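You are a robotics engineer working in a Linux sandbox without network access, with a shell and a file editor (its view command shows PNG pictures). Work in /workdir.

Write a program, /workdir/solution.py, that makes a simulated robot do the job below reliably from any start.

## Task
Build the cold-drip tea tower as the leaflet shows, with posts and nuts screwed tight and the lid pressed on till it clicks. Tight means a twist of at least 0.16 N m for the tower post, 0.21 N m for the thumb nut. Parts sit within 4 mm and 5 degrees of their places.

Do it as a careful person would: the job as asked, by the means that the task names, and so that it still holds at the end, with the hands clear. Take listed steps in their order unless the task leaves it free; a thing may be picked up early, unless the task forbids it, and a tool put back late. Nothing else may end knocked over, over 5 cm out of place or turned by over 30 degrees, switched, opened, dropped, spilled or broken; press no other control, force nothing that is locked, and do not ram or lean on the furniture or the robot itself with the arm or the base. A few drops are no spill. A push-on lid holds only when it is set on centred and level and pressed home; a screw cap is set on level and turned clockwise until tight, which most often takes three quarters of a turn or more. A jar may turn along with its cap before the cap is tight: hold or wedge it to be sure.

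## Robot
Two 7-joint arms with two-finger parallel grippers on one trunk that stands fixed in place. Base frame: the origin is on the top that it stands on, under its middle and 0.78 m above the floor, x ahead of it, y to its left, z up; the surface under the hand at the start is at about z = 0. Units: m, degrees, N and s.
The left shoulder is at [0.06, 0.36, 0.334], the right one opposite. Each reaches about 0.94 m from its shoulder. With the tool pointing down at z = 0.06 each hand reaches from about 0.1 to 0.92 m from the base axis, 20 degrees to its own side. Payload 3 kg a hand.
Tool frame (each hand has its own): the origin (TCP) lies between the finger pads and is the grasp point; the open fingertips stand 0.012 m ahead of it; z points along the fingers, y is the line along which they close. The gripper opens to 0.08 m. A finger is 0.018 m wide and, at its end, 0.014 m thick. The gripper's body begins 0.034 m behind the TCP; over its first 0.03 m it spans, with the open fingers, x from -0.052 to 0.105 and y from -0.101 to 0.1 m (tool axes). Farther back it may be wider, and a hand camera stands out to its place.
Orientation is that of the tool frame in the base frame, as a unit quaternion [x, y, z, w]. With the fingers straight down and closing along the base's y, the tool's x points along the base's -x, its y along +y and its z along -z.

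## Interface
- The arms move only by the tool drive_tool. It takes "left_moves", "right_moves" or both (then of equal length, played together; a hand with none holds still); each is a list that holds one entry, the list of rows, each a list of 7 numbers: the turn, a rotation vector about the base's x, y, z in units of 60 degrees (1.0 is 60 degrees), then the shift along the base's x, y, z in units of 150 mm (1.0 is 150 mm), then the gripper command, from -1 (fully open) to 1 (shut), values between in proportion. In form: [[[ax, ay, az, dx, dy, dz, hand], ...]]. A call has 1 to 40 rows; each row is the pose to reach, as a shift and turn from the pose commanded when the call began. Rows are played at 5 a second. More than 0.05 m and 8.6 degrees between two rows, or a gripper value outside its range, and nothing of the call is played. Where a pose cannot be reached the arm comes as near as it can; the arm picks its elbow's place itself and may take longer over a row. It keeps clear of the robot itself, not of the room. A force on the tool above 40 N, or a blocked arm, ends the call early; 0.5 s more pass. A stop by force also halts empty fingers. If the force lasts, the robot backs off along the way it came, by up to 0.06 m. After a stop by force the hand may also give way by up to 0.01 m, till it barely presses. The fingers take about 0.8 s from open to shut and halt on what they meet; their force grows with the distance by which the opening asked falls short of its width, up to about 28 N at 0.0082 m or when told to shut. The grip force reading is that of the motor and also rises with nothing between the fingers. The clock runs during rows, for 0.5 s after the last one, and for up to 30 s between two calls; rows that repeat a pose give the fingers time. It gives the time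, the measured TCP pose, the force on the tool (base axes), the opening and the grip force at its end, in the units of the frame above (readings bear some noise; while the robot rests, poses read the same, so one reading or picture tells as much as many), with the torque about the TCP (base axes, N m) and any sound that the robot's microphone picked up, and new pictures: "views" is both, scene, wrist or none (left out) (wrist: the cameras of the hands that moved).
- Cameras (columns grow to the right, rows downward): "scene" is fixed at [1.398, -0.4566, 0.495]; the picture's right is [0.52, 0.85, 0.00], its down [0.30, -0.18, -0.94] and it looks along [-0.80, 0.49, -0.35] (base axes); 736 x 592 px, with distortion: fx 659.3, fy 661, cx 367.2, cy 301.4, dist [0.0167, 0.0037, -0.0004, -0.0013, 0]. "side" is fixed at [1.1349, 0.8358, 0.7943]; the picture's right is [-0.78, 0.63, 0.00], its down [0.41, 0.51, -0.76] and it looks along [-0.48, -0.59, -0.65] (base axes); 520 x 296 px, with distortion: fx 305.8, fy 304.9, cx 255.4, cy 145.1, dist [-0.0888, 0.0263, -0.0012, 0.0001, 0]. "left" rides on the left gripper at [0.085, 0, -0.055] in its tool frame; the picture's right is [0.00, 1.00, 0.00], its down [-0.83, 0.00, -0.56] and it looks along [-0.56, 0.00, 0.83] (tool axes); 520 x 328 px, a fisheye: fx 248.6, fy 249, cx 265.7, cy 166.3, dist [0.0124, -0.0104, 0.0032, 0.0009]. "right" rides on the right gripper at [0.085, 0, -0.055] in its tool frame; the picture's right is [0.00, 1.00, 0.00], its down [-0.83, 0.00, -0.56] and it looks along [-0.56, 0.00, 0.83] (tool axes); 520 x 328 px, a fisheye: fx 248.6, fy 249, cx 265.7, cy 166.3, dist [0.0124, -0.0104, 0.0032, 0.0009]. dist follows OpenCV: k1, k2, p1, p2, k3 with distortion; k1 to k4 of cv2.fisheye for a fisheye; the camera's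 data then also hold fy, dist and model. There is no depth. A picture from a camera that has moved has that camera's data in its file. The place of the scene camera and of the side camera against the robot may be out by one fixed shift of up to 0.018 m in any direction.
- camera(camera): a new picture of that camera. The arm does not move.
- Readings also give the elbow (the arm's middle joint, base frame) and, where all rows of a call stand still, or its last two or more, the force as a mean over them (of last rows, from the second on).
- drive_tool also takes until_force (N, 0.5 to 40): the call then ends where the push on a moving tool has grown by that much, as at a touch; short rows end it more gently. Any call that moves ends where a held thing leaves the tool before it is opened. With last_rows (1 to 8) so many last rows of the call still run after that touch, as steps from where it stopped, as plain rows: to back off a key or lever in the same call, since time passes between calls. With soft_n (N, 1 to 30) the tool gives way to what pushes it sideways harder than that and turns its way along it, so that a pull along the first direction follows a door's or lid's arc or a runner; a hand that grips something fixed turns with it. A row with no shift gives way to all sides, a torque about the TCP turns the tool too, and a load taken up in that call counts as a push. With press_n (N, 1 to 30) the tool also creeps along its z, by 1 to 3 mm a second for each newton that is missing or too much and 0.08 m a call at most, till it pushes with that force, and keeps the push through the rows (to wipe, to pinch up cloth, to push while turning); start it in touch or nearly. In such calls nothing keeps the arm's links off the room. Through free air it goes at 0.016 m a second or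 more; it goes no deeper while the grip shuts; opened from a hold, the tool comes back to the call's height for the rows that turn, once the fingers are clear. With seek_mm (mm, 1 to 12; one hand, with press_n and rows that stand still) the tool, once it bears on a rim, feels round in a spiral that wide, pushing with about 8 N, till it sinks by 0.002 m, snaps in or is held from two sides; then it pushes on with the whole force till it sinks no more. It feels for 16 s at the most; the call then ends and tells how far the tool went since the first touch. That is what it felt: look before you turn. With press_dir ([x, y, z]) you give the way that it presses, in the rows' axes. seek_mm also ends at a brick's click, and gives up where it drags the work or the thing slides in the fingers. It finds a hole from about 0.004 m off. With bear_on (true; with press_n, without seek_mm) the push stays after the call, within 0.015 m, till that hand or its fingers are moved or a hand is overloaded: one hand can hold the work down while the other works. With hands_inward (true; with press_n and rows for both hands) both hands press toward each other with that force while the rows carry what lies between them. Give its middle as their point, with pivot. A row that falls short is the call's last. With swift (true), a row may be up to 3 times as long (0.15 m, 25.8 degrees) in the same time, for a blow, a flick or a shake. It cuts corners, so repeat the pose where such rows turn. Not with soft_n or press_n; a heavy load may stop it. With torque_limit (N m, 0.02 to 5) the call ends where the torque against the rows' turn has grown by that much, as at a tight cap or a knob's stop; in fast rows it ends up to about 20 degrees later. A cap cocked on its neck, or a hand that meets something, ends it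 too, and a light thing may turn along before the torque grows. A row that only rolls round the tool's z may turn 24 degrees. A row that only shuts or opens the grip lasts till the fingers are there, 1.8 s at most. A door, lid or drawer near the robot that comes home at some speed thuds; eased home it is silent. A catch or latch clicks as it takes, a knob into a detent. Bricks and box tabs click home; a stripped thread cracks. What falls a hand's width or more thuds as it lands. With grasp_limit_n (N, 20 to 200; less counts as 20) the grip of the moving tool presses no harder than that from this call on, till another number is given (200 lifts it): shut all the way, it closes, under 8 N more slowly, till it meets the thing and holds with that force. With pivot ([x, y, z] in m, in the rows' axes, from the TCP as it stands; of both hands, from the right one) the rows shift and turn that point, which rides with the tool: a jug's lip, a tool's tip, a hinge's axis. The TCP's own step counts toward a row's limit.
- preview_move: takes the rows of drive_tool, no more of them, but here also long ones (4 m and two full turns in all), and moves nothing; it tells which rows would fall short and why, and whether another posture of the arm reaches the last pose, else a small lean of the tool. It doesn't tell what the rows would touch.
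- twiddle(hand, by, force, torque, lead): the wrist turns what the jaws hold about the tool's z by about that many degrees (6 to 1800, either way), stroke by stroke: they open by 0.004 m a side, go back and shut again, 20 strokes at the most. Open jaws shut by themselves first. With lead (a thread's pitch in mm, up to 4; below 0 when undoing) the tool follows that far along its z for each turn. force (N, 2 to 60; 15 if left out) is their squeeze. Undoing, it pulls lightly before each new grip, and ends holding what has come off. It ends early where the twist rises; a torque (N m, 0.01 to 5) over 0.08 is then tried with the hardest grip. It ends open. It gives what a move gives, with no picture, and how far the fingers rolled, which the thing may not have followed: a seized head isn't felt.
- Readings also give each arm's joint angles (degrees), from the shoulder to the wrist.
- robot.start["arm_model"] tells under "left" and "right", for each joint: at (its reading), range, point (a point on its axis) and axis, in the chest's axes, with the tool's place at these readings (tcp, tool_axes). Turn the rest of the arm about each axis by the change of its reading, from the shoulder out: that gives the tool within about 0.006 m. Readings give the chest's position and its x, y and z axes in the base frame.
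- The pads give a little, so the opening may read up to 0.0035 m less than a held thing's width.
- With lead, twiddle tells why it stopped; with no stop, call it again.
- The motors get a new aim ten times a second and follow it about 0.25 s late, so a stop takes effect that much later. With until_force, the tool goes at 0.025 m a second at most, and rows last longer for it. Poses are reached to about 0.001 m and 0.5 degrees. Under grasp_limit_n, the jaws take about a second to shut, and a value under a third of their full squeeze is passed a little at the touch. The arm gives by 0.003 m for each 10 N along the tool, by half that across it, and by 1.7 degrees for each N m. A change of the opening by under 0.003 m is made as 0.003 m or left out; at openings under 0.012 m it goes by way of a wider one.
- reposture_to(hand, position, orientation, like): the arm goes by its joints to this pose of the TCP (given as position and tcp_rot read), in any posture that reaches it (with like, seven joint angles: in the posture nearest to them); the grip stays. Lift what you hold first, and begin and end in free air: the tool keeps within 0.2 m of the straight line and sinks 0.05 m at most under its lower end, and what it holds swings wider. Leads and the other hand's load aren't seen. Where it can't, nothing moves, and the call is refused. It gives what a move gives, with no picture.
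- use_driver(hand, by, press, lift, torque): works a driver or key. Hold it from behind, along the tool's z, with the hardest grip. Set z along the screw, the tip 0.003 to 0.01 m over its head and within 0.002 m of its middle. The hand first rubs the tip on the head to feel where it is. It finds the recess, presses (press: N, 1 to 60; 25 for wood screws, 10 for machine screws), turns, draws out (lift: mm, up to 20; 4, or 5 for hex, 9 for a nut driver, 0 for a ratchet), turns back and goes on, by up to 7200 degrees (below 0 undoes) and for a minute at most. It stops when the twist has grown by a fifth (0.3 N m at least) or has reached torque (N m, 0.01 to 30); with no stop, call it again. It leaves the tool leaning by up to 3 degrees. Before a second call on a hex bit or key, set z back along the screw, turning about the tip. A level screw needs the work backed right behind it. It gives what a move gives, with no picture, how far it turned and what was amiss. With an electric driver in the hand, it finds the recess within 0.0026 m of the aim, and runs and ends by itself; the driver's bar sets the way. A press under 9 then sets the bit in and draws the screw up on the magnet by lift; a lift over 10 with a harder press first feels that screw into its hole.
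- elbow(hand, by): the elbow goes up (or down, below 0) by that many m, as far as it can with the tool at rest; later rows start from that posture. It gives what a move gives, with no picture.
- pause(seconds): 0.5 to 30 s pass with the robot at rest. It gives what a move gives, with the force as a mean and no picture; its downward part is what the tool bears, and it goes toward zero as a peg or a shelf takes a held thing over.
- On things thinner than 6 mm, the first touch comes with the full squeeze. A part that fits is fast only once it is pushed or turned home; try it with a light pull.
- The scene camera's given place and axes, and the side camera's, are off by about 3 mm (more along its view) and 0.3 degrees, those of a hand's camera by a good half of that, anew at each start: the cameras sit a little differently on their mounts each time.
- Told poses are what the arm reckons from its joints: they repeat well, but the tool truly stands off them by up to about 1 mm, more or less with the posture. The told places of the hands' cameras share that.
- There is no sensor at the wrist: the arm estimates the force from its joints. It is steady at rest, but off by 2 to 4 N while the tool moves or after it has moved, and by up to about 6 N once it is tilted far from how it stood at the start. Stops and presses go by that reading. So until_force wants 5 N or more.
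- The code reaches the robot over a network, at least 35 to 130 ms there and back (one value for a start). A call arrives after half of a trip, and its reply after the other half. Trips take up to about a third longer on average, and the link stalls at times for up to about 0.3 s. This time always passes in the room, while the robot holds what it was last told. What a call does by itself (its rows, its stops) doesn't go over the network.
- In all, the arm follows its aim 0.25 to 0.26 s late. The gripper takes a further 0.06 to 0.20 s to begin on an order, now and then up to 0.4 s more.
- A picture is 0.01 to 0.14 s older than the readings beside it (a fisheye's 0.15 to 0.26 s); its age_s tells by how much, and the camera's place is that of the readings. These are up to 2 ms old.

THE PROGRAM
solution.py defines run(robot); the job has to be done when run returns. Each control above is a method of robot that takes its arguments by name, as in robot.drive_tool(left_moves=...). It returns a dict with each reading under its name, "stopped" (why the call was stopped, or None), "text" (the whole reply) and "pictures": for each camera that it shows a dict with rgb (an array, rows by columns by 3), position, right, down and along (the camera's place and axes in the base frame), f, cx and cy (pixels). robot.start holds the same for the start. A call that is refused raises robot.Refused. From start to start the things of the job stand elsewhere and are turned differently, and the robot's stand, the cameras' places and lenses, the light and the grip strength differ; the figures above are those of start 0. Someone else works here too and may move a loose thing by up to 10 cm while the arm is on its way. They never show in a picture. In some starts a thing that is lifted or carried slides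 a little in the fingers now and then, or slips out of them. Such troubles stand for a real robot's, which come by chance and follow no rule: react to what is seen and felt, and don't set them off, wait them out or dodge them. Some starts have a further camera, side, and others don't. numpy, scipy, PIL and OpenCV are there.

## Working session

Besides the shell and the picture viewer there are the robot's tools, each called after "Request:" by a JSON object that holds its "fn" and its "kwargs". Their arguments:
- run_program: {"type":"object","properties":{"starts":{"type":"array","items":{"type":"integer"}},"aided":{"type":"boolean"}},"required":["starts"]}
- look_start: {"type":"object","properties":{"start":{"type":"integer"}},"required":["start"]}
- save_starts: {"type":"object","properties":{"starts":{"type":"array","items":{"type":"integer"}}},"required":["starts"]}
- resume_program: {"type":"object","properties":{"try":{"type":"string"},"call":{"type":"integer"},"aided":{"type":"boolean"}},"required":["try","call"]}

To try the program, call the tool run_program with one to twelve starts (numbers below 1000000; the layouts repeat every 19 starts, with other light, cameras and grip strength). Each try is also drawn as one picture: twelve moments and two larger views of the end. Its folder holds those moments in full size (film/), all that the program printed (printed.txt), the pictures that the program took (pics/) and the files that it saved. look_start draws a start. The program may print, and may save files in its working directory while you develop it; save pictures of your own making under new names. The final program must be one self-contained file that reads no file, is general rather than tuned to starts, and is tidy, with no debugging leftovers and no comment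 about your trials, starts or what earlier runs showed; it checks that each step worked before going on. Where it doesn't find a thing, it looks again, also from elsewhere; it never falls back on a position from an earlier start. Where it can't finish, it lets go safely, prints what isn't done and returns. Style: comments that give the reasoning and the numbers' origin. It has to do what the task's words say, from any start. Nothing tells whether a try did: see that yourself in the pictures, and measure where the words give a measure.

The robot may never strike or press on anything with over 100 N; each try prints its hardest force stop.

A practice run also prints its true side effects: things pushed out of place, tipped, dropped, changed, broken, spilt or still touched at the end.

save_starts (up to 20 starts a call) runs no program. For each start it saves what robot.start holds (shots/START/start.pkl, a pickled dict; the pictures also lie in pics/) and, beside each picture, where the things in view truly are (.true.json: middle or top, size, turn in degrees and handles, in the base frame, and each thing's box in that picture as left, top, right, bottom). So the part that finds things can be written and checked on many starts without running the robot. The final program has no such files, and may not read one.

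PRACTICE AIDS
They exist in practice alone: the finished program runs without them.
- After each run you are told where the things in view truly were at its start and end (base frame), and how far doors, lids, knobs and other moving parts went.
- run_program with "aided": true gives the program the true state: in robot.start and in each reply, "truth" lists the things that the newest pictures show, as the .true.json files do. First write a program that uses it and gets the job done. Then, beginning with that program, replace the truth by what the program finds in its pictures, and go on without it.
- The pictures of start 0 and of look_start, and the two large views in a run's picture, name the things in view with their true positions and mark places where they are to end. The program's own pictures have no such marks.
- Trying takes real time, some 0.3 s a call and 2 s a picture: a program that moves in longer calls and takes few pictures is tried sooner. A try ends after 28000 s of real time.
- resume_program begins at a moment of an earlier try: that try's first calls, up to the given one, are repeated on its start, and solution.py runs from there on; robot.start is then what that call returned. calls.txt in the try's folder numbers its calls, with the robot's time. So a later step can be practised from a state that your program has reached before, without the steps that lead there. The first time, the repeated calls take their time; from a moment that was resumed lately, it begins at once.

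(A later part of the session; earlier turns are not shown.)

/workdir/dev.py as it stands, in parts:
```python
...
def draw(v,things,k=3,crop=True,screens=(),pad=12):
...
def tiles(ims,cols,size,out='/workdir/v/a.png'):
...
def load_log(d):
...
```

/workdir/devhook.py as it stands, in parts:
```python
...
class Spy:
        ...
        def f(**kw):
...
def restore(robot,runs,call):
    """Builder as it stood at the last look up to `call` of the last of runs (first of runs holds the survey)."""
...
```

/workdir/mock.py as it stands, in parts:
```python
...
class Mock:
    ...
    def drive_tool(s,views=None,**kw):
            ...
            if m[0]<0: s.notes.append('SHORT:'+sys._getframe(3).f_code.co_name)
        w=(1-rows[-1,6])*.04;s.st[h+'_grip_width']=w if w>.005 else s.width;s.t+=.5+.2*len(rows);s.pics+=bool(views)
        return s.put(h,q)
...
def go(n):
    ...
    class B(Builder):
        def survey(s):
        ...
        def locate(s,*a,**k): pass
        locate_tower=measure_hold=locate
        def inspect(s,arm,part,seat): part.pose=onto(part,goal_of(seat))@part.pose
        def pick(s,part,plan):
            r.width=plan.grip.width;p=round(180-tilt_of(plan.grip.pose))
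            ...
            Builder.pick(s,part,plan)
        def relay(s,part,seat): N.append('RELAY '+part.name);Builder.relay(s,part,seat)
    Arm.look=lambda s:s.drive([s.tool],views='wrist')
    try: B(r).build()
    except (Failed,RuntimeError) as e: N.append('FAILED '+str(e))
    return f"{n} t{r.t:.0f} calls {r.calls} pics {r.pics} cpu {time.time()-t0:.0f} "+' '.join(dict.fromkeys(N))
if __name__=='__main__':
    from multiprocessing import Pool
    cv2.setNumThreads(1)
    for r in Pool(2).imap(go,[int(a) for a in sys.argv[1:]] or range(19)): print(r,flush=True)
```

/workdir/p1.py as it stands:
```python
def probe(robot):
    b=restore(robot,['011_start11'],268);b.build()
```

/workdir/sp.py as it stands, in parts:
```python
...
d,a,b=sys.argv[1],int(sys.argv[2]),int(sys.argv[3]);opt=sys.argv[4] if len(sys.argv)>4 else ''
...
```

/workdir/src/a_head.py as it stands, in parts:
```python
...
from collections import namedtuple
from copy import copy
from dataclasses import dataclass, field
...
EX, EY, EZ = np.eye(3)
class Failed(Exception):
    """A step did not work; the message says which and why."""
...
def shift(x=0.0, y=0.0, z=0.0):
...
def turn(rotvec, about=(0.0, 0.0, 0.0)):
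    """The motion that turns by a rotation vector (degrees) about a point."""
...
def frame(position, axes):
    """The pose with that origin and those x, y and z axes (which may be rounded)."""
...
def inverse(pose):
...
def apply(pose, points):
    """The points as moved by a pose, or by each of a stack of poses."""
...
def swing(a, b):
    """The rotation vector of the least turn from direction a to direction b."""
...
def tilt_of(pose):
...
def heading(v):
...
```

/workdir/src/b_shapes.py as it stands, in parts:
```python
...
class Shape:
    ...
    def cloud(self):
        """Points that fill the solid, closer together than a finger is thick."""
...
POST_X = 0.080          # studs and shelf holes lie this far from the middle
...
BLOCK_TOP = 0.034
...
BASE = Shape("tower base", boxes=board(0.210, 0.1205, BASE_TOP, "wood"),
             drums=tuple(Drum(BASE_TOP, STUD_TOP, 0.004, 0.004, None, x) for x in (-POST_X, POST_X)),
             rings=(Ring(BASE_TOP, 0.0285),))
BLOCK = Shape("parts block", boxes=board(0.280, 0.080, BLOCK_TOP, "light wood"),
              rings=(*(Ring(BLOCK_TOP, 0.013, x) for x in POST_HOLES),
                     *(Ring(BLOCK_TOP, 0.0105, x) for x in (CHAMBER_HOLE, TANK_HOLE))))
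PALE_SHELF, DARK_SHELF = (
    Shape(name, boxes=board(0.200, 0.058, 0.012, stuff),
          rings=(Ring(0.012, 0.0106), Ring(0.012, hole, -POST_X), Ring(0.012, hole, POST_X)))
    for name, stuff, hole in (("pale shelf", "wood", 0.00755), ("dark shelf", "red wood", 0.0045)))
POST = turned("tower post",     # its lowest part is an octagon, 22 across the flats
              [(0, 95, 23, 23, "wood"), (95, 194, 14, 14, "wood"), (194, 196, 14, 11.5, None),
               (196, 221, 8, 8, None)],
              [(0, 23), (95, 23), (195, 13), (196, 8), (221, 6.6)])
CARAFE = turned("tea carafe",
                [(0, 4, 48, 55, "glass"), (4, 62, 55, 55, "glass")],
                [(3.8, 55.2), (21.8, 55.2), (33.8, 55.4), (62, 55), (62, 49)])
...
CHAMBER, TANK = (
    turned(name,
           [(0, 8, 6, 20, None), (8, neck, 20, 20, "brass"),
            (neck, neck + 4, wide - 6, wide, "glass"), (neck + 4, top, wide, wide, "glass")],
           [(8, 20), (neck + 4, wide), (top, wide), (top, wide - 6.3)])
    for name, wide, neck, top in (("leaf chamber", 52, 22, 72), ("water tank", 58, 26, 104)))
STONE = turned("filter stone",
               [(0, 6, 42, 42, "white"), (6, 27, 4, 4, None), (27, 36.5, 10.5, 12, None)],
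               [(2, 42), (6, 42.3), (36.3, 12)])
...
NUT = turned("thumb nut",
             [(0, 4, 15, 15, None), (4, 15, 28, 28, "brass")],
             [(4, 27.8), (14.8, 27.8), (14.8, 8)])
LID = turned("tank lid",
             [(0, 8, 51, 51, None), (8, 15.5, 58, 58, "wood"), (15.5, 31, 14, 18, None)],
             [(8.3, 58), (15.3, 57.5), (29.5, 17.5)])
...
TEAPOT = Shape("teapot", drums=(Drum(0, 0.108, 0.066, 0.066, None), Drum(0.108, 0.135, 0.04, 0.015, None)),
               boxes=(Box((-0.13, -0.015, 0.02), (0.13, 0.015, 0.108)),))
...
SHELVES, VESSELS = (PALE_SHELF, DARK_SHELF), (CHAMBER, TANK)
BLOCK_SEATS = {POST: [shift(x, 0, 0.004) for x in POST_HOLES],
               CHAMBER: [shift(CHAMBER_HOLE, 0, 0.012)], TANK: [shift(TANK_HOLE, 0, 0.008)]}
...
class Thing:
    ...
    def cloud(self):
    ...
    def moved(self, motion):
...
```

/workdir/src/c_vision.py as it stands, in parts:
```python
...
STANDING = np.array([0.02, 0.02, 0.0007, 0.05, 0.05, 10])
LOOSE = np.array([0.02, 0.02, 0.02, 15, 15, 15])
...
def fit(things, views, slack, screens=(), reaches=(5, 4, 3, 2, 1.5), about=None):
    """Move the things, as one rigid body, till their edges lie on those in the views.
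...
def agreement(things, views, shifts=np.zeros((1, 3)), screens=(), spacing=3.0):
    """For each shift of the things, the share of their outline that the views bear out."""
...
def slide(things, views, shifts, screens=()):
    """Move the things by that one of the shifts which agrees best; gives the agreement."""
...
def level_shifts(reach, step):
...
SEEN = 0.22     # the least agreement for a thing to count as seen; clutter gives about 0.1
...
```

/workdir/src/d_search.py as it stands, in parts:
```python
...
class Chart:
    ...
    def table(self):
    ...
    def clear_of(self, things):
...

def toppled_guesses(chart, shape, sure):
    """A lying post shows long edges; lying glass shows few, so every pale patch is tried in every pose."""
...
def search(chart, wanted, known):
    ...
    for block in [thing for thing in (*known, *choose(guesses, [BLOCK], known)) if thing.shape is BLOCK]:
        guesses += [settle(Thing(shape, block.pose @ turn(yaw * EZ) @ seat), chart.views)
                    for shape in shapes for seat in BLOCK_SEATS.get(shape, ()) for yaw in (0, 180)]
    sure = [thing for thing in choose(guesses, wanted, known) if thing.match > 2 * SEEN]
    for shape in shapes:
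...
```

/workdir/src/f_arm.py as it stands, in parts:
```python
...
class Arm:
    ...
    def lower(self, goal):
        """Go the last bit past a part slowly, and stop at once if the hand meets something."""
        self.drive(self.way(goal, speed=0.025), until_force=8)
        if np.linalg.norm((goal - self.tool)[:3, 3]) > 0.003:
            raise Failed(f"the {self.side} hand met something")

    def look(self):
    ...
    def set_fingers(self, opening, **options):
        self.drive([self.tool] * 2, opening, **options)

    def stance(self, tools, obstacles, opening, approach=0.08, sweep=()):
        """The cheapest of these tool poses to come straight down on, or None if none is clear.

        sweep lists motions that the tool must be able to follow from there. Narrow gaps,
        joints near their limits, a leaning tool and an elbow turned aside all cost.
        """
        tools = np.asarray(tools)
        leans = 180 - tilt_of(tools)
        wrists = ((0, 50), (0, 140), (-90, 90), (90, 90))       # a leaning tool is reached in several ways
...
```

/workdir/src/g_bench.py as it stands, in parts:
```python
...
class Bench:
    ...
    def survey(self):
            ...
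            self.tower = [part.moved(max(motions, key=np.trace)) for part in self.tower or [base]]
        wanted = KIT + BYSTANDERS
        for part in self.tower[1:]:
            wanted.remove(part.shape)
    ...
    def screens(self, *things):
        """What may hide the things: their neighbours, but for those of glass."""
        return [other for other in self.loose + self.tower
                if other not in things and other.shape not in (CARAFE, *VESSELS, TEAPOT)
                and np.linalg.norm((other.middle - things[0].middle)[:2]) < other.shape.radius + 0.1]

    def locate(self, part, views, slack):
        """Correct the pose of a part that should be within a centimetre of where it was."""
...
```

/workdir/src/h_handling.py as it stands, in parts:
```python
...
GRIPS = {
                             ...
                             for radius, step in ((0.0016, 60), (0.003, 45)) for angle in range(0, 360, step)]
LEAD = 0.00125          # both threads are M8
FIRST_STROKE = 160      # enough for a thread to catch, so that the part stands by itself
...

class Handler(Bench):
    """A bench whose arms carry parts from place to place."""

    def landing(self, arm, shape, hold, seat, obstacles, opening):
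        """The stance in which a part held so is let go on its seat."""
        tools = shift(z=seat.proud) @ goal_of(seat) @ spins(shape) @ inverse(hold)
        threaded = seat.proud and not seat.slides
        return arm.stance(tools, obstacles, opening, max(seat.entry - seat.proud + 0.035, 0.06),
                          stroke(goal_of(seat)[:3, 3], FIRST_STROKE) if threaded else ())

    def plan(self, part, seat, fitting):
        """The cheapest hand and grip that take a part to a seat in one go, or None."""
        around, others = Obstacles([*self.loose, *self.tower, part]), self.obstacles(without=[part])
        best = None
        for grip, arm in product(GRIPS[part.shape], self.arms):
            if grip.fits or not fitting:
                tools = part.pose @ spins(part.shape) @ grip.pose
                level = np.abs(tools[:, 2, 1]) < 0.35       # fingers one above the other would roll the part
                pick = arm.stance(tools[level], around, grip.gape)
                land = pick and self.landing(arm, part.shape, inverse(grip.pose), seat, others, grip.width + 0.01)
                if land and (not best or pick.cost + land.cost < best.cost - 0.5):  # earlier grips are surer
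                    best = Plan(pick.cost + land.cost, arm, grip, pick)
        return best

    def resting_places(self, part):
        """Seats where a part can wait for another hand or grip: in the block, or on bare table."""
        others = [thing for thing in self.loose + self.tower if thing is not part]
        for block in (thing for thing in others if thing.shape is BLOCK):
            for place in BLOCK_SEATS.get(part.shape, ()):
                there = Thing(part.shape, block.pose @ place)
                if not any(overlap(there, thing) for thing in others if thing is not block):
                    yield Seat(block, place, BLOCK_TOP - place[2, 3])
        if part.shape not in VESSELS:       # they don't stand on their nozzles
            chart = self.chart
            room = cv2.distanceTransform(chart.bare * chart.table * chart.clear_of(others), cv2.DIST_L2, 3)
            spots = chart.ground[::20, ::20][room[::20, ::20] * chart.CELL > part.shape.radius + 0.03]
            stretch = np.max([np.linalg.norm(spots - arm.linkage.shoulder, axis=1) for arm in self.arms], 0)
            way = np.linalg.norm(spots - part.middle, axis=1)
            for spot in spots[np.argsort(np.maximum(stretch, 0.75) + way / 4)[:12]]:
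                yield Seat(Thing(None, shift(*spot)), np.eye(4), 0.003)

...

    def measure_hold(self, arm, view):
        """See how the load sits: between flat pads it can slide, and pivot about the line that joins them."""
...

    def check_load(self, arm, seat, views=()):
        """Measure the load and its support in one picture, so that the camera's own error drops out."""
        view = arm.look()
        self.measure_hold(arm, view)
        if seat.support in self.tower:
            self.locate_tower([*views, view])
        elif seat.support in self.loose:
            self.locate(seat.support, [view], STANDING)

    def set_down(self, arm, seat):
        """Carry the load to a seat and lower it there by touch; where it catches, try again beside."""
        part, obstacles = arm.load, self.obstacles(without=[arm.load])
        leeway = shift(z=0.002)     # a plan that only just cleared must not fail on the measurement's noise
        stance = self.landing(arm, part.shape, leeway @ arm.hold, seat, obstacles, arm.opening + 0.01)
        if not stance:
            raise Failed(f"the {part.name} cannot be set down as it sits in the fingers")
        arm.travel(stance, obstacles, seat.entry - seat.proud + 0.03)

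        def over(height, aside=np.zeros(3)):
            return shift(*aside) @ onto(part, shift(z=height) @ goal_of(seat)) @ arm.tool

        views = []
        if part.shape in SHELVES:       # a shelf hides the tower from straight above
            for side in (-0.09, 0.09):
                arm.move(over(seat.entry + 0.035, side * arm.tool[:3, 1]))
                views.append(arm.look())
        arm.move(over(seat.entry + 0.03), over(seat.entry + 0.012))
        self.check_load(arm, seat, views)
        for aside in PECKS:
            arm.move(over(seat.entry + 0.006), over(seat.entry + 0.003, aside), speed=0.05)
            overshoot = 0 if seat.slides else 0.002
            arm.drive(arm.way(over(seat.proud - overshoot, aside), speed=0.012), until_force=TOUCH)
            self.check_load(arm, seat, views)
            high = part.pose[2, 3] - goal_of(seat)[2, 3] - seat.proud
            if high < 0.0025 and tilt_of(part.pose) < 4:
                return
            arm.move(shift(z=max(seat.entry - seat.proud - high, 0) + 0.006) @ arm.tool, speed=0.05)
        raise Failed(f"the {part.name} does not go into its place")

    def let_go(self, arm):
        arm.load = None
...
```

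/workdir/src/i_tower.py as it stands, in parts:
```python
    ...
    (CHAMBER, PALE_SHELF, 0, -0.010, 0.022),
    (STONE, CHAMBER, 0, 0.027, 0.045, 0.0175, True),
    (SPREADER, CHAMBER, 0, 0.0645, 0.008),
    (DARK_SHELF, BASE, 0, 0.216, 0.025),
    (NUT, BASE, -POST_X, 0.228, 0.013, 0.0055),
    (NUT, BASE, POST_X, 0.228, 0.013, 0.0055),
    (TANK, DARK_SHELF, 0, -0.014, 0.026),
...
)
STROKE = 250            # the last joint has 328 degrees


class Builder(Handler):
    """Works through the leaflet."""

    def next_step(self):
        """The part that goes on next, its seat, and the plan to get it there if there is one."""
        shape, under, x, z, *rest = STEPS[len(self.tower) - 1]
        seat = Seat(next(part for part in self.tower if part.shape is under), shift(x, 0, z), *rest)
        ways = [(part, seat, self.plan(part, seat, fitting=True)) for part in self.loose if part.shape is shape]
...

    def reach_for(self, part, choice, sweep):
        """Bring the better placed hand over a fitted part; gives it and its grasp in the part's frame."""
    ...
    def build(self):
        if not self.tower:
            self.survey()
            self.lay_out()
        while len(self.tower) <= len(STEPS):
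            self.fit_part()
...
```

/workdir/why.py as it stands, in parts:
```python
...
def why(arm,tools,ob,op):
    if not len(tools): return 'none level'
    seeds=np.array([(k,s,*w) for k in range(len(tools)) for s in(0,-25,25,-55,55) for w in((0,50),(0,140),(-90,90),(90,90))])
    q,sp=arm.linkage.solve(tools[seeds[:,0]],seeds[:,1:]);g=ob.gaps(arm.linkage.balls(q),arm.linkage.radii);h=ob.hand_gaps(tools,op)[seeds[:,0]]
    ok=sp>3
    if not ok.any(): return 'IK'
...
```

```bash
cd /workdir && sed -i "s/def relay(s,part,seat): N.append('RELAY '+part.name);Builder.relay(s,part,seat)/def relay(s,part,*a): N.append('RELAY '+part.name);Builder.relay(s,part,*a)/" mock.py && (timeout 1500 python mock.py 0 1 2 3 4 5 6 7 11 13 18 > v/mock.txt 2>&1 &) ; python sp.py 013_start11 335 445 | grep -v "move<" | tail -52; cat > t2.py <<'E'
from dev import *
V=load_log('013_start11')
for v in V[-14:]:
    t=[t for t in v.truth if t['name']=='thumb nut' and t['centre'][2]>.1][0];b=[t for t in v.truth if t['name']=='tower base']
    print(v.n,v.tag[0],t['centre'],t['yaw'],t['foot_top_z'],b and b[0]['yaw'])
tiles([draw(v,v.tower,k=2,crop=False) for v in (V[-14],V[-1])],2,600)
E
python t2.py
```

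```text
338 lower<pick l 492.5 488.5 23.1 F0,-0,3 T-0.24 w75.5 g0  
339 set_fing<pick l 492.7 488.7 23.2 F-0,0,2 T-0.14 w57.5 g33  
350 set_down<fit_part l 527.7 137.1 230.0 F-1,-1,3 T-0.20 w57.5 g33  
352 set_fing<let_go l 527.7 137.4 229.4 F-1,-2,2 T-0.18 w69.5 g0  
362 lower<pick r 525.8 -134.3 14.0 F-0,-1,-1 T-0.04 w46.4 g0  
363 set_fing<pick r 525.8 -134.3 14.1 F-0,-1,-0 T-0.01 w26.5 g33  
371 set_down<fit_part r 516.0 56.9 248.9 F-1,1,-0 T-0.24 w26.4 g33  STOP row 5 the force on the tool changed 
374 set_fing<let_go r 515.9 57.3 248.4 F-0,-1,-0 T-0.21 w37.6 g0  
377 set_fing<reach_fo r 515.9 57.4 308.1 F-2,0,-1 T0.00 w80.1 g0  
382 lower<reach_fo r 515.8 56.0 247.5 F-1,-1,0 T-0.02 w58.0 g0  
385 set_fing<screw r 514.6 56.8 246.7 F0,-1,0 T-0.09 w25.5 g33  
386 screw<fit_part r 515.9 56.3 245.7 F3,-2,-1 T-0.07 w25.5 g33  
387 set_fing<screw r 514.9 57.2 245.8 F-0,-1,-2 T-0.09 w57.5 g0  
388 screw<fit_part r 514.7 57.4 245.7 F-0,0,1 T-0.23 w57.5 g0  
391 set_fing<screw r 514.8 56.3 246.6 F-0,-0,-2 T-0.10 w27.4 g33  
392 screw<fit_part r 515.9 56.2 245.6 F3,-1,-1 T-0.20 w27.4 g33  
393 set_fing<screw r 514.6 57.0 245.8 F0,-1,-2 T-0.25 w58.3 g0  
394 screw<fit_part r 514.7 56.6 245.0 F-1,0,0 T-0.13 w58.3 g0  
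397 set_fing<screw r 514.9 56.1 245.5 F-1,-1,-2 T-0.09 w25.5 g32  
398 screw<fit_part r 515.7 55.6 244.6 F4,-1,-0 T-0.22 w25.5 g32  
399 set_fing<screw r 514.8 55.7 244.7 F0,-1,-0 T-0.18 w57.5 g0  
400 screw<fit_part r 515.2 56.1 244.9 F0,-1,-0 T-0.03 w57.5 g0  
403 set_fing<screw r 514.9 56.1 244.1 F-0,-1,1 T-0.03 w27.4 g32  
404 screw<fit_part r 515.4 55.7 243.3 F2,2,-1 T-0.17 w27.4 g33  
405 set_fing<screw r 514.4 55.7 243.2 F-1,-0,-0 T-0.14 w58.3 g0  
406 screw<fit_part r 514.5 56.2 243.5 F-1,-0,-1 T-0.20 w58.3 g0  
409 set_fing<screw r 514.4 55.7 243.5 F-2,-1,-1 T-0.15 w26.4 g33  
410 screw<fit_part r 516.0 54.7 242.6 F1,-3,1 T-0.13 w25.5 g32  
411 set_fing<screw r 514.3 56.2 242.7 F-1,-1,0 T-0.17 w57.5 g0  
412 screw<fit_part r 514.6 56.4 242.4 F-1,-0,1 T-0.31 w57.5 g0  
415 set_fing<screw r 514.3 54.7 242.0 F-0,-0,-0 T-0.10 w27.4 g33  
416 screw<fit_part r 516.1 53.2 241.4 F2,-4,-1 T-0.04 w27.4 g33  
417 set_fing<screw r 514.6 55.0 241.3 F-0,-0,-1 T-0.23 w58.3 g0  
418 screw<fit_part r 514.0 54.6 241.5 F-1,-1,-0 T-0.14 w58.3 g0  
421 set_fing<screw r 514.3 53.5 241.7 F0,-1,0 T-0.18 w25.5 g33  
422 screw<fit_part r 515.3 52.7 240.8 F2,-2,-1 T-0.23 w25.5 g33  
423 set_fing<screw r 514.1 53.5 240.7 F-1,-1,-2 T-0.20 w57.5 g0  
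424 screw<fit_part r 515.0 53.5 241.1 F-1,-1,-0 T-0.31 w57.5 g0  
427 set_fing<screw r 514.0 52.3 242.4 F-1,0,-1 T-0.06 w27.4 g33  
428 screw<fit_part r 515.5 50.2 241.5 F2,-4,-2 T-0.16 w27.4 g33  
429 set_fing<screw r 515.7 50.0 241.5 F-0,-1,-2 T-0.13 w58.3 g0  
430 screw<fit_part r 513.7 51.9 241.3 F-0,0,-0 T-0.09 w58.3 g0  
433 set_fing<screw r 513.9 50.4 242.4 F-2,-1,1 T-0.02 w25.3 g33  
434 screw<fit_part r 513.9 50.8 242.6 F-2,0,-1 T0.24 w25.8 g33  stopped: stopped in row 5 (right hand): the torque grew by the amount asked; the commanded pose is now the measured one, stopped i
435 set_fing<screw r 513.9 50.8 242.5 F-2,-1,-2 T-0.07 w57.6 g0  
436 screw<fit_part r 513.9 51.0 242.6 F-0,-1,-1 T-0.22 w57.6 g0  
439 set_fing<screw r 513.5 49.7 242.1 F-1,1,-1 T-0.05 w27.0 g33  
440 screw<fit_part r 513.9 49.9 242.1 F2,-1,-1 T0.01 w25.8 g33  stopped: stopped in row 4 (right hand): the torque grew by the amount asked; the commanded pose is now the measured one, stopped i
441 set_fing<screw r 513.8 49.9 242.1 F0,-1,-2 T-0.25 w57.8 g0  
442 screw<fit_part r 513.4 50.1 241.8 F-1,0,-1 T-0.21 w57.8 g0  
443 set_fing<let_go r 513.5 50.1 241.7 F-1,0,-1 T-0.17 w69.9 g0  
28 check_load [0.514, 0.056, 0.262] 76.0 [0.254, 0.269] 81.0
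29 check_load [0.515, 0.057, 0.242] 77.0 [0.235, 0.25] 81.0
30 inspect [0.516, 0.057, 0.242] -77.0 [0.234, 0.249] 81.0
31 reach_for [0.516, 0.057, 0.242] -77.0 [0.234, 0.249] 81.0
32 screw [0.516, 0.057, 0.242] -77.0 [0.234, 0.249] 81.0
33 screw [0.515, 0.057, 0.241] 29.0 [0.233, 0.248] 81.0
34 screw [0.515, 0.056, 0.24] 139.0 [0.232, 0.247] 81.0
35 screw [0.515, 0.056, 0.239] -107.0 [0.232, 0.247] 80.0
36 screw [0.515, 0.056, 0.238] 2.0 [0.231, 0.246] 80.0
37 screw [0.515, 0.055, 0.237] 118.0 [0.23, 0.245] 79.0
38 screw [0.515, 0.054, 0.236] -132.0 [0.229, 0.244] 78.0
39 screw [0.515, 0.053, 0.236] -19.0 [0.228, 0.243] 77.0
40 screw [0.515, 0.051, 0.235] 90.0 [0.227, 0.242] 75.0
41 screw [0.514, 0.05, 0.235] 35.0 [0.227, 0.242] 74.0
```

View /workdir/v/a.png

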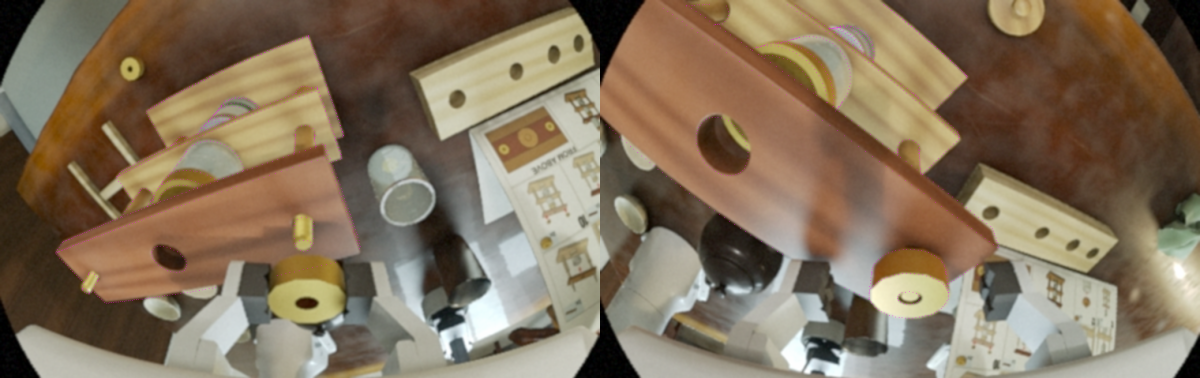

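```bash
cd /workdir
grep "^#434\|^#440" runs/013_start11/spy.txt | cut -c150-600; sleep 240; cat v/mock.txt
```

```text
] {'stopped': 'stopped in row 5 (right hand): the torque grew by the amount asked; the commanded pose is now the measured one', 'stopped in row 5 (right hand)': 'the torque grew by the amount asked; the commanded pose is now the measured one'}
 {'stopped': 'stopped in row 4 (right hand): the torque grew by the amount asked; the commanded pose is now the measured one', 'stopped in row 4 (right hand)': 'the torque grew by the amount asked; the commanded pose is now the measured one'}
0 t48 calls 38 pics 10 cpu 64 RELAY leaf chamber chamber:l20/2 RELAY thumb nut FAILED there is no clear way for the left arm
multiprocessing.pool.RemoteTraceback: 
"""
Traceback (most recent call last):
  File "/workdir/mock.py", line 50, in go
    try: B(r).build()
         ~~~~~~~~~~^^
  File "/workdir/src/i_tower.py", line 129, in build
    self.fit_part()
    ~~~~~~~~~~~~~^^
  File "/workdir/src/i_tower.py", line 108, in fit_part
    self.screw(part, seat)
    ~~~~~~~~~~^^^^^^^^^^^^
  File "/workdir/src/i_tower.py", line 72, in screw
    arm.drive(stroke(arm.tool[:3, 3], STROKE) @ arm.tool, torque_limit=0.5)
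    ~~~~~~~~~^^^^^^^^^^^^^^^^^^^^^^^^^^^^^^^^^^^^^^^^^^^^^^^^^^^^^^^^^^^^^^
  File "/workdir/src/f_arm.py", line 42, in drive
    self.read(self.robot.drive_tool(**{f"{self.side}_moves": [np.array(rows).tolist()]}, **options))
              ~~~~~~~~~~~~~~~~~~~~~^^^^^^^^^^^^^^^^^^^^^^^^^^^^^^^^^^^^^^^^^^^^^^^^^^^^^^^^^^^^^^^^
  File "/workdir/mock.py", line 15, in drive_tool
    assert len(rows)<=40 and np.abs(rows[:,6]).max()<=1 and np.linalg.norm(d[:,3:6],axis=1).max()*.15<.05 and np.linalg.norm(d[:,:3],axis=1).max()*60<24
           ^^^^^^^^^^^^^^^^^^^^^^^^^^^^^^^^^^^^^^^^^^^^^^^^^^^^^^^^^^^^^^^^^^^^^^^^^^^^^^^^^^^^^^^^^^^^^^^^^^^^^^^^^^^^^^^^^^^^^^^^^^^^^^^^^^^^^^^^^^^^^
AssertionError
"""

The above exception was the direct cause of the following exception:

Traceback (most recent call last):
  File "/workdir/mock.py", line 56, in <module>
    for r in Pool(2).imap(go,[int(a) for a in sys.argv[1:]] or range(19)): print(r,flush=True)
             ~~~~~~~~~~~~^^^^^^^^^^^^^^^^^^^^^^^^^^^^^^^^^^^^^^^^^^^^^^^^
AssertionError
```

```bash
cd /workdir && python - <<'E'
import re
p='src/h_handling.py';s=open(p).read()
a=s.index('class Handler')
s=s[:a]+'''class Handler(Bench):
    """A bench whose arms carry parts from place to place."""

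    def __init__(self, robot):
        super().__init__(robot)
        self.blocked = []       # grasps on the way to which the hand met something unseen
        self.source = None      # the stance from which the last part was taken

    def landing(self, arm, shape, hold, seat, obstacles, opening):
        """The stance in which a part held so is let go on its seat."""
        tools = shift(z=seat.proud) @ goal_of(seat) @ spins(shape) @ inverse(hold)
        threaded = seat.proud and shape in THREADED
        return arm.stance(tools, obstacles, opening, max(seat.entry - seat.proud + 0.035, 0.06),
                          stroke(goal_of(seat)[:3, 3], FIRST_STROKE) if threaded else ())

    def grasps(self, part, grip):
        """The tool's poses for a grip, but for those with one finger above the other, which would roll the part."""
        tools = part.pose @ spins(part.shape) @ grip.pose
        tools = tools[np.abs(tools[:, 2, 1]) < 0.4]
        for tried in self.blocked:
            same_place = np.linalg.norm(tools[:, :3, 3] - tried[:3, 3], axis=1) < 0.002
            tools = tools[~(same_place & (np.abs(tools[:, :3, 1] @ tried[:3, 1]) > 0.8))]
        return tools

    def plan(self, part, seat, fitting):
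        """The cheapest hand and grip that take a part to a seat in one go, or None."""
        around, others = Obstacles([*self.loose, *self.tower, part]), self.obstacles(without=[part])
        best = None
        for grip, arm in product(GRIPS[part.shape], self.arms):
            if grip.fits or not fitting:
                budget = best.cost - 0.7 if best else np.inf    # the earlier grips are the surer ones
                pick = arm.stance(self.grasps(part, grip), around, grip.gape)
                if pick and pick.cost < budget:
                    land = self.landing(arm, part.shape, inverse(grip.pose), seat, others, grip.width + 0.01)
                    if land and pick.cost + land.cost < budget:
                        best = Plan(pick.cost + land.cost, arm, grip, pick)
        return best

    def resting_places(self, part):
        """Seats where a part can wait for another hand or grip: in the block, or on bare table."""
        others = [thing for thing in self.loose + self.tower if thing is not part]
        for block in (thing for thing in others if thing.shape is BLOCK):
            for place in BLOCK_SEATS.get(part.shape, ()):
                there = Thing(part.shape, block.pose @ place)
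                if not any(overlap(there, thing) for thing in others if thing is not block):
                    yield Seat(block, place, BLOCK_TOP - place[2, 3])
        if part.shape not in VESSELS:       # they don't stand on their nozzles
            chart = self.chart
            room = cv2.distanceTransform(chart.bare * chart.table * chart.clear_of(others), cv2.DIST_L2, 3)
            spots = chart.ground[::30, ::30][room[::30, ::30] * chart.CELL > part.shape.radius + 0.03]
            stretch = np.max([np.linalg.norm(spots - arm.linkage.shoulder, axis=1) for arm in self.arms], 0)
            way = np.linalg.norm(spots - part.middle, axis=1)
            for spot in spots[np.argsort(np.maximum(stretch, 0.75) + way / 4)[:12]]:
                yield Seat(Thing(None, shift(*spot)), turn(heading(part.pose[:3, 0]) * EZ), 0.003)

    def relay(self, part, future, seat):
        """Bring a part to a place from where a hand can fit it when the bench has become future."""
        for rest in self.resting_places(part):
            plan = self.plan(part, rest, fitting=False)
            if plan and future.plan(Thing(part.shape, goal_of(rest)), seat, fitting=True):
                self.pick(part, plan)
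                self.set_down(plan.arm, rest)
                self.let_go(plan.arm)
                return

    def pick(self, part, plan):
        """Grip and lift a part. It is looked at twice on the way down, since it may have been moved."""
        arm = plan.arm
        self.use(arm)
        arm.travel(plan.stance, self.obstacles(), 0.08)
        grasp = inverse(part.pose) @ plan.stance.tool
        just_over = max(part.cloud()[:, 2].max() + 0.018 - plan.stance.tool[2, 3], 0.02)
        views = []
        for rise in (0.08, min(just_over, 0.06)):
            arm.move(shift(z=rise) @ part.pose @ grasp, opening=plan.grip.gape)
            views.append(arm.look())
            self.locate([part], views, freedom(part))
        arm.move(shift(z=rise) @ part.pose @ grasp)
        if not arm.lower(part.pose @ grasp):
            self.blocked.append(part.pose @ grasp)
            raise Failed(f"the {arm.side} hand met something beside the {part.name}")
        arm.grip(plan.grip.width)
        off_centre = apply(inverse(arm.tool), apply(part.pose, grasp[:3, 3]))[1]
        arm.load, arm.hold = part, shift(y=-off_centre) @ inverse(arm.tool) @ part.pose
        self.source = Stance(0, arm.tool, arm.joints)
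        arm.move(shift(z=0.06) @ arm.tool, speed=0.06)
        self.measure_hold(arm, arm.look())

'''+s[s.index('    def measure_hold'):s.index('    def check_load')]+'''    def check_load(self, arm, seat, views=()):
        """Measure the load and its support in one picture, so that the camera's own error drops out."""
        view = arm.look()
        self.measure_hold(arm, view)
        if seat.support.shape:
            self.locate(self.tower if seat.support in self.tower else [seat.support], [*views, view], STANDING)

    def set_down(self, arm, seat):
        """Carry the load to a seat and lower it there by touch; where it catches, try again beside."""
        part, obstacles = arm.load, self.obstacles(without=[arm.load])
        leeway = shift(z=0.002)     # a plan that only just cleared must not fail on the measurement's noise
        stance = self.landing(arm, part.shape, leeway @ arm.hold, seat, obstacles, arm.opening + 0.01)
        if not stance:
            raise Failed(f"the {part.name} cannot be set down as it sits in the fingers")
        arm.travel(stance, obstacles, seat.entry - seat.proud + 0.03)

        def over(height, aside=np.zeros(3)):
            tool = shift(*aside) @ onto(part, shift(z=height) @ goal_of(seat)) @ arm.tool
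            if np.linalg.norm(swing(tool[:3, 2], stance.tool[:3, 2])) > 5:      # the stance no longer vouches for it
                raise Failed(f"the {part.name} has turned in the fingers")
            return tool

        self.measure_hold(arm, arm.look())
        views = []
        if part.shape in SHELVES:       # a shelf hides the tower from straight above
            for side in (-0.09, 0.09):
                arm.drive(arm.way(over(seat.entry + 0.035), over(seat.entry + 0.035, side * arm.tool[:3, 1])))
                views.append(arm.look())
        arm.move(over(seat.entry + 0.03), over(seat.entry + 0.012))
        self.check_load(arm, seat, views)
        for aside in PECKS:
            arm.move(over(seat.entry + 0.006), over(seat.entry + 0.003, aside), speed=0.05)
            overshoot = 0 if seat.slides else 0.003
            arm.drive(arm.way(over(seat.proud - overshoot, aside), speed=0.012), until_force=TOUCH)
            self.check_load(arm, seat, views)
            high = part.pose[2, 3] - goal_of(seat)[2, 3] - seat.proud
            if high < 0.0028 and tilt_of(part.pose) < 4:
                return
            arm.move(shift(z=max(seat.entry - seat.proud - high, 0) + 0.006) @ arm.tool, speed=0.05)
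        raise Failed(f"the {part.name} does not go into its place")

    def let_go(self, arm):
        arm.load = None
        arm.set_fingers(min(arm.opening + 0.012, WIDE_OPEN))
        arm.move(shift(z=0.06) @ arm.tool, speed=0.1)

    def put_aside(self, arm):
        """Stand the load on a free place; failing that, lower it by touch where it was taken from."""
        try:
            self.measure_hold(arm, arm.look())
            obstacles = self.obstacles(without=[arm.load])
            for rest in self.resting_places(arm.load):
                if self.landing(arm, arm.load.shape, arm.hold, rest, obstacles, arm.opening + 0.01):
                    return self.set_down(arm, rest)
        except Failed as trouble:
            print(f"While putting a part aside, {trouble}.")
        arm.travel(self.source, self.obstacles(without=[arm.load]), 0.06)
        arm.lower(self.source.tool)

    def free_hands(self):
        """After a failure: get rid of what is still held, and draw back from the work."""
        for arm in self.arms:
            if arm.load:
                arm.set_fingers(0)
                if arm.opening > 0.003:     # thinner than any part
                    self.put_aside(arm)
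            if arm not in self.parked:
                self.let_go(arm)
'''
s=s.replace("LEAD = 0.00125          # both threads are M8","THREADED, LEAD = (POST, NUT), 0.00125     # both threads are M8")
open(p,'w').write(s)

p='src/f_arm.py';s=open(p).read()
s=s.replace('''        """Go the last bit past a part slowly, and stop at once if the hand meets something."""
        self.drive(self.way(goal, speed=0.025), until_force=8)
        if np.linalg.norm((goal - self.tool)[:3, 3]) > 0.003:
            raise Failed(f"the {self.side} hand met something")
''','''        """Go the last bit slowly, and stop at once if the hand meets something; gives whether it arrived."""
        self.drive(self.way(goal, speed=0.025), until_force=8)
        return np.linalg.norm((goal - self.tool)[:3, 3]) < 0.003
''')
s=s.replace('''        self.drive([self.tool] * 2, opening, **options)
''','''        self.drive([self.tool] * 2, opening, **options)

    def grip(self, width, squeeze=200):
        """Shut the fingers on a thing of about that width; a squeeze of 200 N means no limit."""
        self.set_fingers(0, grasp_limit_n=squeeze)
        if not -0.0045 < self.opening - width < 0.003:      # the pads give by up to 3.5 mm
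            raise Failed(f"the {self.side} hand closed to {self.opening:.3f} m on a part of {width:.3f} m")
''')
s=s.replace('''        tools = np.asarray(tools)
        leans''','''        if not len(tools):
            return None
        tools = np.asarray(tools)
        leans''')
open(p,'w').write(s)

p='src/g_bench.py';s=open(p).read()
a=s.index('    def locate(self')
s=s[:a]+'''    def locate(self, things, views, slack):
        """Correct the pose of a part, or of the whole tower, which should be within a centimetre of it."""
        screens = self.screens(*things)
        slide(things, views, level_shifts(0.01, 0.001), screens)
        fit(things, views, slack, screens)
        here, *along = agreement(things, views[-3:], np.outer((0, -0.005, 0.005), things[0].pose[:3, 0]), screens)
        if here < SEEN or here < max(along) + 0.03:     # a board that was moved lengthwise keeps its long edges
            raise Failed(f"the {things[0].name} is not where it was")
'''
s=s.replace('''        """What may hide the things: their neighbours, but for those of glass."""
        return [other for other in self.loose + self.tower
                if other not in things and other.shape not in (CARAFE, *VESSELS, TEAPOT)
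                and np.linalg.norm((other.middle - things[0].middle)[:2]) < other.shape.radius + 0.1]
''','''        """What may hide the things: a hand's load, and their neighbours but for those of glass."""
        near = [other for other in self.loose + self.tower if other.shape not in (CARAFE, *VESSELS, TEAPOT)
                and np.linalg.norm((other.middle - things[0].middle)[:2]) < other.shape.radius + 0.1]
        return [other for other in {*near, *(arm.load for arm in self.arms)} if other and other not in things]
''')
open(p,'w').write(s)

p='src/d_search.py';s=open(p).read()
s=s.replace('''        guesses += [settle(Thing(shape, block.pose @ turn(yaw * EZ) @ seat), chart.views)
                    for shape in shapes for seat in BLOCK_SEATS.get(shape, ()) for yaw in (0, 180)]
''','''        guesses += seated_guesses(chart, block)
''')
s=s.replace('''def toppled_guesses(''','''def seated_guesses(chart, block):
    """The parts that may stand in the block. They and its empty holes tell which way round it stands."""
    ways = [[settle(Thing(BLOCK, pose), chart.views),
             *(settle(Thing(shape, pose @ seat), chart.views) for shape in BLOCK_SEATS for seat in BLOCK_SEATS[shape])]
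            for pose in block.pose @ spins(BLOCK)]
    right_way, *parts = max(ways, key=lambda way: sum(max(thing.match - SEEN, 0) for thing in way))
    block.pose = right_way.pose
    return parts


def toppled_guesses(''')
open(p,'w').write(s)

p='src/i_tower.py';s=open(p).read()
s=s.replace('''    (DARK_SHELF, BASE, 0, 0.216, 0.025),
    (NUT, BASE, -POST_X, 0.228, 0.013, 0.0055),
    (NUT, BASE, POST_X, 0.228, 0.013, 0.0055),''','''    (DARK_SHELF, BASE, 0, 0.215, 0.026),
    (NUT, BASE, -POST_X, 0.227, 0.014, 0.0075),
    (NUT, BASE, POST_X, 0.227, 0.014, 0.0075),''').replace("(STONE, CHAMBER, 0, 0.027, 0.045, 0.0175, True)","(STONE, CHAMBER, 0, 0.026, 0.046, 0.0185, True)").replace("0.0645, 0.008","0.065, 0.007")
s=s.replace('''STROKE = 250            # the last joint has 328 degrees
''','''STROKE = 250            # the last joint has 328 degrees

# Post and nut both have eight flats. Jaws that squeeze with 20 N are forced open over the corners
# by about 0.35 N m on the post, and by more on the wider nut: well above the 0.16 and 0.21 N m
# that are asked for. With the squeeze limited, they act as a torque wrench that strips no thread.
SQUEEZE = 23
WRENCHES = {POST: grips(22.5, 78, [56, 66, 76, 90]) + grips(22.5, 60, [56, 76]), NUT: grips(28, 15, [0])}
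LID_PRESSES = (29, 36)      # a push fit takes up to 24 N, and the force estimate may be 4 N off
SETBACKS = 6                # failures in a row before giving up
''')
a=s.index('    def reach_for(self')
s=s[:a]+'''    def fit_next(self):
        """Fetch the next part, set it on its seat and see that it sits there."""
        part, seat, plan = self.next_step()
        if not plan:
            name = STEPS[len(self.tower) - 1][0].name
            raise Failed(f"no hand can get the {name} to its place" if part else f"no {name} is to be seen")
        arm = plan.arm
        self.pick(part, plan)
        self.set_down(arm, seat)
        if part.shape in THREADED:
            arm.move(*stroke(arm.tool[:3, 3], FIRST_STROKE) @ arm.tool)
        if part.shape is LID:
            self.press_lid(arm)
        self.let_go(arm)
        self.inspect(arm, part, seat, seat.proud if part.shape in THREADED else 0)
        self.loose.remove(part)
        self.tower.append(part)
        self.unscrewed = seat if part.shape in THREADED else None

    def press_lid(self, arm):
        for press in LID_PRESSES:
            start = arm.tool
            arm.drive(arm.way(shift(z=-0.025) @ start, speed=0.008), until_force=press)
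            print(arm.reply["text"][:1500])
            return

    def inspect(self, arm, part, seat, proud=0.0):
        """See that a part sits within the task's 4 mm and 5 degrees; in doubt, look from a second side."""
        others, views = [thing for thing in self.tower if thing is not part], []
        for _ in range(2):
            views.append(arm.look())
            part.pose = shift(z=proud) @ goal_of(seat)
            self.locate(others, views, STANDING)
            goal = part.pose = shift(z=proud) @ goal_of(seat)
            with suppress(Failed):
                self.locate([part], views, LOOSE)
                print("inspect", part.name, (part.pose - goal)[:3, 3] * 1000, tilt_of(part.pose))
                if np.linalg.norm((part.pose - goal)[:3, 3]) < 0.004 and tilt_of(part.pose) < 5:
                    part.pose = goal
                    return
            self.visit(arm, [turn(yaw * EZ, arm.tool[:3, 3]) @ arm.tool for yaw in (-120, -70, 70, 120)])
        raise Failed(f"the {part.name} does not sit in its place")

    def reach_for(self, part, choice, sweep):
        """Bring the better placed hand round a fitted part; gives it and its grasp in the part's frame."""
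        tools = np.concatenate([self.grasps(part, grip) for grip in choice])
        obstacles = self.obstacles()
        ways = [(arm.stance(tools, obstacles, choice[0].gape, 0.06, sweep), arm) for arm in self.arms]
        stance, arm = min(ways, key=lambda way: way[0].cost if way[0] else np.inf)
        if not stance:
            raise Failed(f"no hand can get at the {part.name} on the tower")
        self.use(arm)
        arm.set_fingers(WIDE_OPEN)
        arm.travel(stance, obstacles)
        arm.move(shift(z=0.03) @ stance.tool)
        grasp = inverse(part.pose) @ stance.tool
        self.locate(self.tower, [arm.look()], STANDING)
        arm.move(shift(z=0.03) @ part.pose @ grasp, opening=choice[0].gape)
        if not arm.lower(part.pose @ grasp):
            self.blocked.append(part.pose @ grasp)
            raise Failed(f"the {arm.side} hand met something beside the {part.name}")
        return arm, grasp

    def run_down(self, part, seat):
        """Spin a part down its thread from above. The light base creeps, so it is found anew for each stroke."""
        grip = GRIPS[part.shape][0]
        grip = grip._replace(gape=grip.width + 0.03)
        arm, grasp = self.reach_for(part, [grip], stroke(part.middle, STROKE))
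        advance = LEAD * STROKE / 360
        for high in np.arange(part.pose[2, 3] - goal_of(seat)[2, 3], -advance, -advance):
            arm.grip(grip.width, SQUEEZE)
            rows = [arm.tool, *stroke(arm.tool[:3, 3], STROKE) @ arm.tool]
            stiff = arm.drive(rows[1:], torque_limit=0.35)
            arm.set_fingers(grip.gape)
            part.pose = shift(z=max(high - advance, 0)) @ goal_of(seat)
            if stiff:
                break
            arm.drive(rows[-2::-1])
            self.locate(self.tower, [arm.look()], STANDING)
            arm.move(part.pose @ grasp)
        self.let_go(arm)

    def tighten(self, part, seat):
        """Turn a part by its flats till it stays behind; gives whether it did.

        Then the corners force the jaws apart by 1.3 mm or more in each eighth of a turn,
        whereas the opening keeps within 0.3 mm as long as the part follows.
        """
        choice = WRENCHES[part.shape]
        arm, grasp = self.reach_for(part, choice, stroke(part.middle, 45, 9))
        for _ in range(4):
            arm.grip(choice[0].width, SQUEEZE)
            openings = [arm.opening]
            for tool in stroke(arm.tool[:3, 3], 45, 7.5) @ arm.tool:
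                arm.drive(arm.way(tool))
                openings.append(arm.opening)
            arm.set_fingers(choice[0].gape)
            arm.move(part.pose @ grasp)
            tight = np.maximum(np.diff(openings), 0).sum() > 0.0008
            if tight:
                break
            self.locate(self.tower, [arm.look()], STANDING)
            arm.move(part.pose @ grasp)
        arm.set_fingers(WIDE_OPEN)
        self.let_go(arm)
        if tight:
            self.inspect(arm, part, seat)
        return tight

    def screw_home(self):
        part, seat = self.tower[-1], self.unscrewed
        for _ in range(3):
            self.run_down(part, seat)
            if self.tighten(part, seat):
                self.unscrewed = None
                return
        raise Failed(f"the {part.name} does not get tight")

    def work_left(self):
        left = [f"fit the {shape.name}" for shape, *_ in STEPS[max(len(self.tower) - 1, 0):]]
        return [f"tighten the {self.tower[-1].name}", *left] if self.unscrewed else left

    def build(self, troubles):
        """Take step after step. After a failure nothing that was known is trusted: all is looked for anew."""
        setbacks = 0
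        while self.work_left() and setbacks < SETBACKS:
            try:
                if setbacks:
                    self.free_hands()
                if setbacks or not self.tower:
                    self.survey()
                    self.lay_out()
                if self.unscrewed:
                    self.screw_home()
                else:
                    self.fit_next()
                setbacks = 0
            except troubles as trouble:
                print(f"Setback: {trouble}.")
                setbacks += 1


def run(robot):
    builder, troubles = Builder(robot), (Failed, robot.Refused)
    builder.build(troubles)
    if builder.work_left():
        with suppress(*troubles):
            builder.free_hands()
    for arm in builder.arms:
        with suppress(*troubles):
            builder.park(arm)
    print(f"Not done: {', '.join(builder.work_left())}." if builder.work_left() else "The tea tower is built.")
'''
s=s.replace('''    """Works through the leaflet."""
''','''    """Works through the leaflet."""

    def __init__(self, robot):
        super().__init__(robot)
        self.unscrewed = None       # the seat of the tower's last part, as long as that is not tight
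''')
open(p,'w').write(s)
p='src/a_head.py';s=open(p).read()
s=s.replace("from copy import copy","from contextlib import suppress\nfrom copy import copy")
open(p,'w').write(s)
p='src/g_bench.py';s=open(p).read()
s=s.replace('''        wanted = KIT + BYSTANDERS
''','''        if not self.tower:
            raise Failed("the tower's base is not to be seen")
        wanted = KIT + BYSTANDERS
''')
open(p,'w').write(s)

p='mock.py';s=open(p).read()
s=s.replace(" and np.linalg.norm(d[:,:3],axis=1).max()*60<24","\n        R=Rotation.from_rotvec(np.vstack([np.zeros(3),rows[:,:3]*60]),degrees=True);assert np.degrees((R[1:]*R[:-1].inv()).magnitude()).max()<24")
s=s.replace("locate_tower=measure_hold=locate","measure_hold=locate\n        def free_hands(s): raise RuntimeError('setback')")
s=s.replace("def inspect(s,arm,part,seat): part.pose=onto(part,goal_of(seat))@part.pose\n        ","")
s=s.replace("s.st[h+'_grip_width']=w if w>.005 else s.width;","s.st[h+'_grip_width']=w if w>.005 else s.width+.001*(s.calls%2);")
s=s.replace("    try: B(r).build()","    def grip(s,w,sq=0): r.width=w;s.set_fingers(0)\n    Arm.grip=grip\n    try: B(r).build(())")
s=s.replace("except (Failed,RuntimeError) as e: N.append('FAILED '+str(e))","""except (Failed,RuntimeError) as e:
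        import traceback;N.append('FAILED '+str(e)+' '+'>'.join(f.name for f in traceback.extract_tb(e.__traceback__)[2:]))
        tb=e.__traceback__
        while tb.tb_next: tb=tb.tb_next
        L=tb.tb_frame.f_locals
        if 'least_rise' in L: L['self'].robot=None;pickle.dump(dict(side=L['self'].side,joints=L['self'].joints,tool=L['self'].tool,opening=L['self'].opening,load=L['self'].load and L['self'].load.name,hold=L['self'].hold,stance=tuple(L['stance']),points=L['obstacles'].points,least=L['least_rise']),open(f'v/route{n}.pkl','wb'))""")
open(p,'w').write(s)
E
timeout 560 python mock.py 0 3 7 6
```

```text
0 t574 calls 446 pics 113 cpu 121 RELAY leaf chamber chamber:l20/2 RELAY thumb nut RELAY tank lid lid:r15/2 SHORT:travel spreader:l15/2 FAILED no hand can get the thumb nut to its place fit_next
3 t721 calls 558 pics 133 cpu 87 RELAY tower post RELAY steel funnel funnel:l15/2 RELAY thumb nut nut:l15/3 RELAY tank lid lid:r15/6 FAILED no hand can get the thumb nut to its place fit_next
7 t544 calls 423 pics 107 cpu 80 RELAY thumb nut RELAY tank lid lid:r45/6 spreader:l15/3 FAILED no hand can get the thumb nut to its place fit_next
inspect tower post [0. 0. 0.] 0.00077253825264161
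inspect tower post [0. 0. 0.] 0.00077253825264161
inspect tower post [0. 0. 0.] 0.00077253825264161
inspect tower post [0. 0. 0.] 0.00077253825264161
inspect tea carafe [0. 0. 0.] 0.00077253825264161
inspect steel funnel [0. 0. 0.] 0.00077253825264161
inspect pale shelf [0. 0. 0.] 0.00077253825264161
inspect leaf chamber [0. 0. 0.] 0.00077253825264161
inspect filter stone [0. 0. 0.] 0.00077253825264161
inspect drip spreader [0. 0. 0.] 0.00077253825264161
inspect dark shelf [0. 0. 0.] 0.00077253825264161
inspect tower post [0. 0. 0.] 8.537736462515939e-07
inspect tower post [0. 0. 0.] 8.537736462515939e-07
inspect tower post [0. 0. 0.] 8.537736462515939e-07
inspect tower post [0. 0. 0.] 8.537736462515939e-07
inspect tower post [0. 0. 0.] 8.537736462515939e-07
inspect tower post [0. 0. 0.] 8.537736462515939e-07
inspect tower post [0. 0. 0.] 8.537736462515939e-07
inspect tea carafe [0. 0. 0.] 8.537736462515939e-07
inspect steel funnel [0. 0. 0.] 8.537736462515939e-07
inspect pale shelf [0. 0. 0.] 8.537736462515939e-07
inspect leaf chamber [0. 0. 0.] 8.537736462515939e-07
inspect filter stone [0. 0. 0.] 8.537736462515939e-07
inspect drip spreader [0. 0. 0.] 8.537736462515939e-07
inspect dark shelf [0. 0. 0.] 8.537736462515939e-07
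inspect thumb nut [0. 0. 0.] 8.537736462515939e-07
inspect thumb nut [0. 0. 0.] 8.537736462515939e-07
inspect tower post [0. 0. 0.] 0.0
inspect tower post [0. 0. 0.] 0.0
inspect tower post [0. 0. 0.] 0.0
inspect tower post [0. 0. 0.] 0.0
inspect tea carafe [0. 0. 0.] 0.0
inspect steel funnel [0. 0. 0.] 0.0
inspect pale shelf [0. 0. 0.] 0.0
inspect leaf chamber [0. 0. 0.] 0.0
inspect filter stone [0. 0. 0.] 0.0
inspect drip spreader [0. 0. 0.] 0.0
inspect dark shelf [0. 0. 0.] 0.0
6 t263 calls 198 pics 40 cpu 64 RELAY thumb nut FAILED no hand can get at the tower post on the tower screw_home>tighten>reach_for
```

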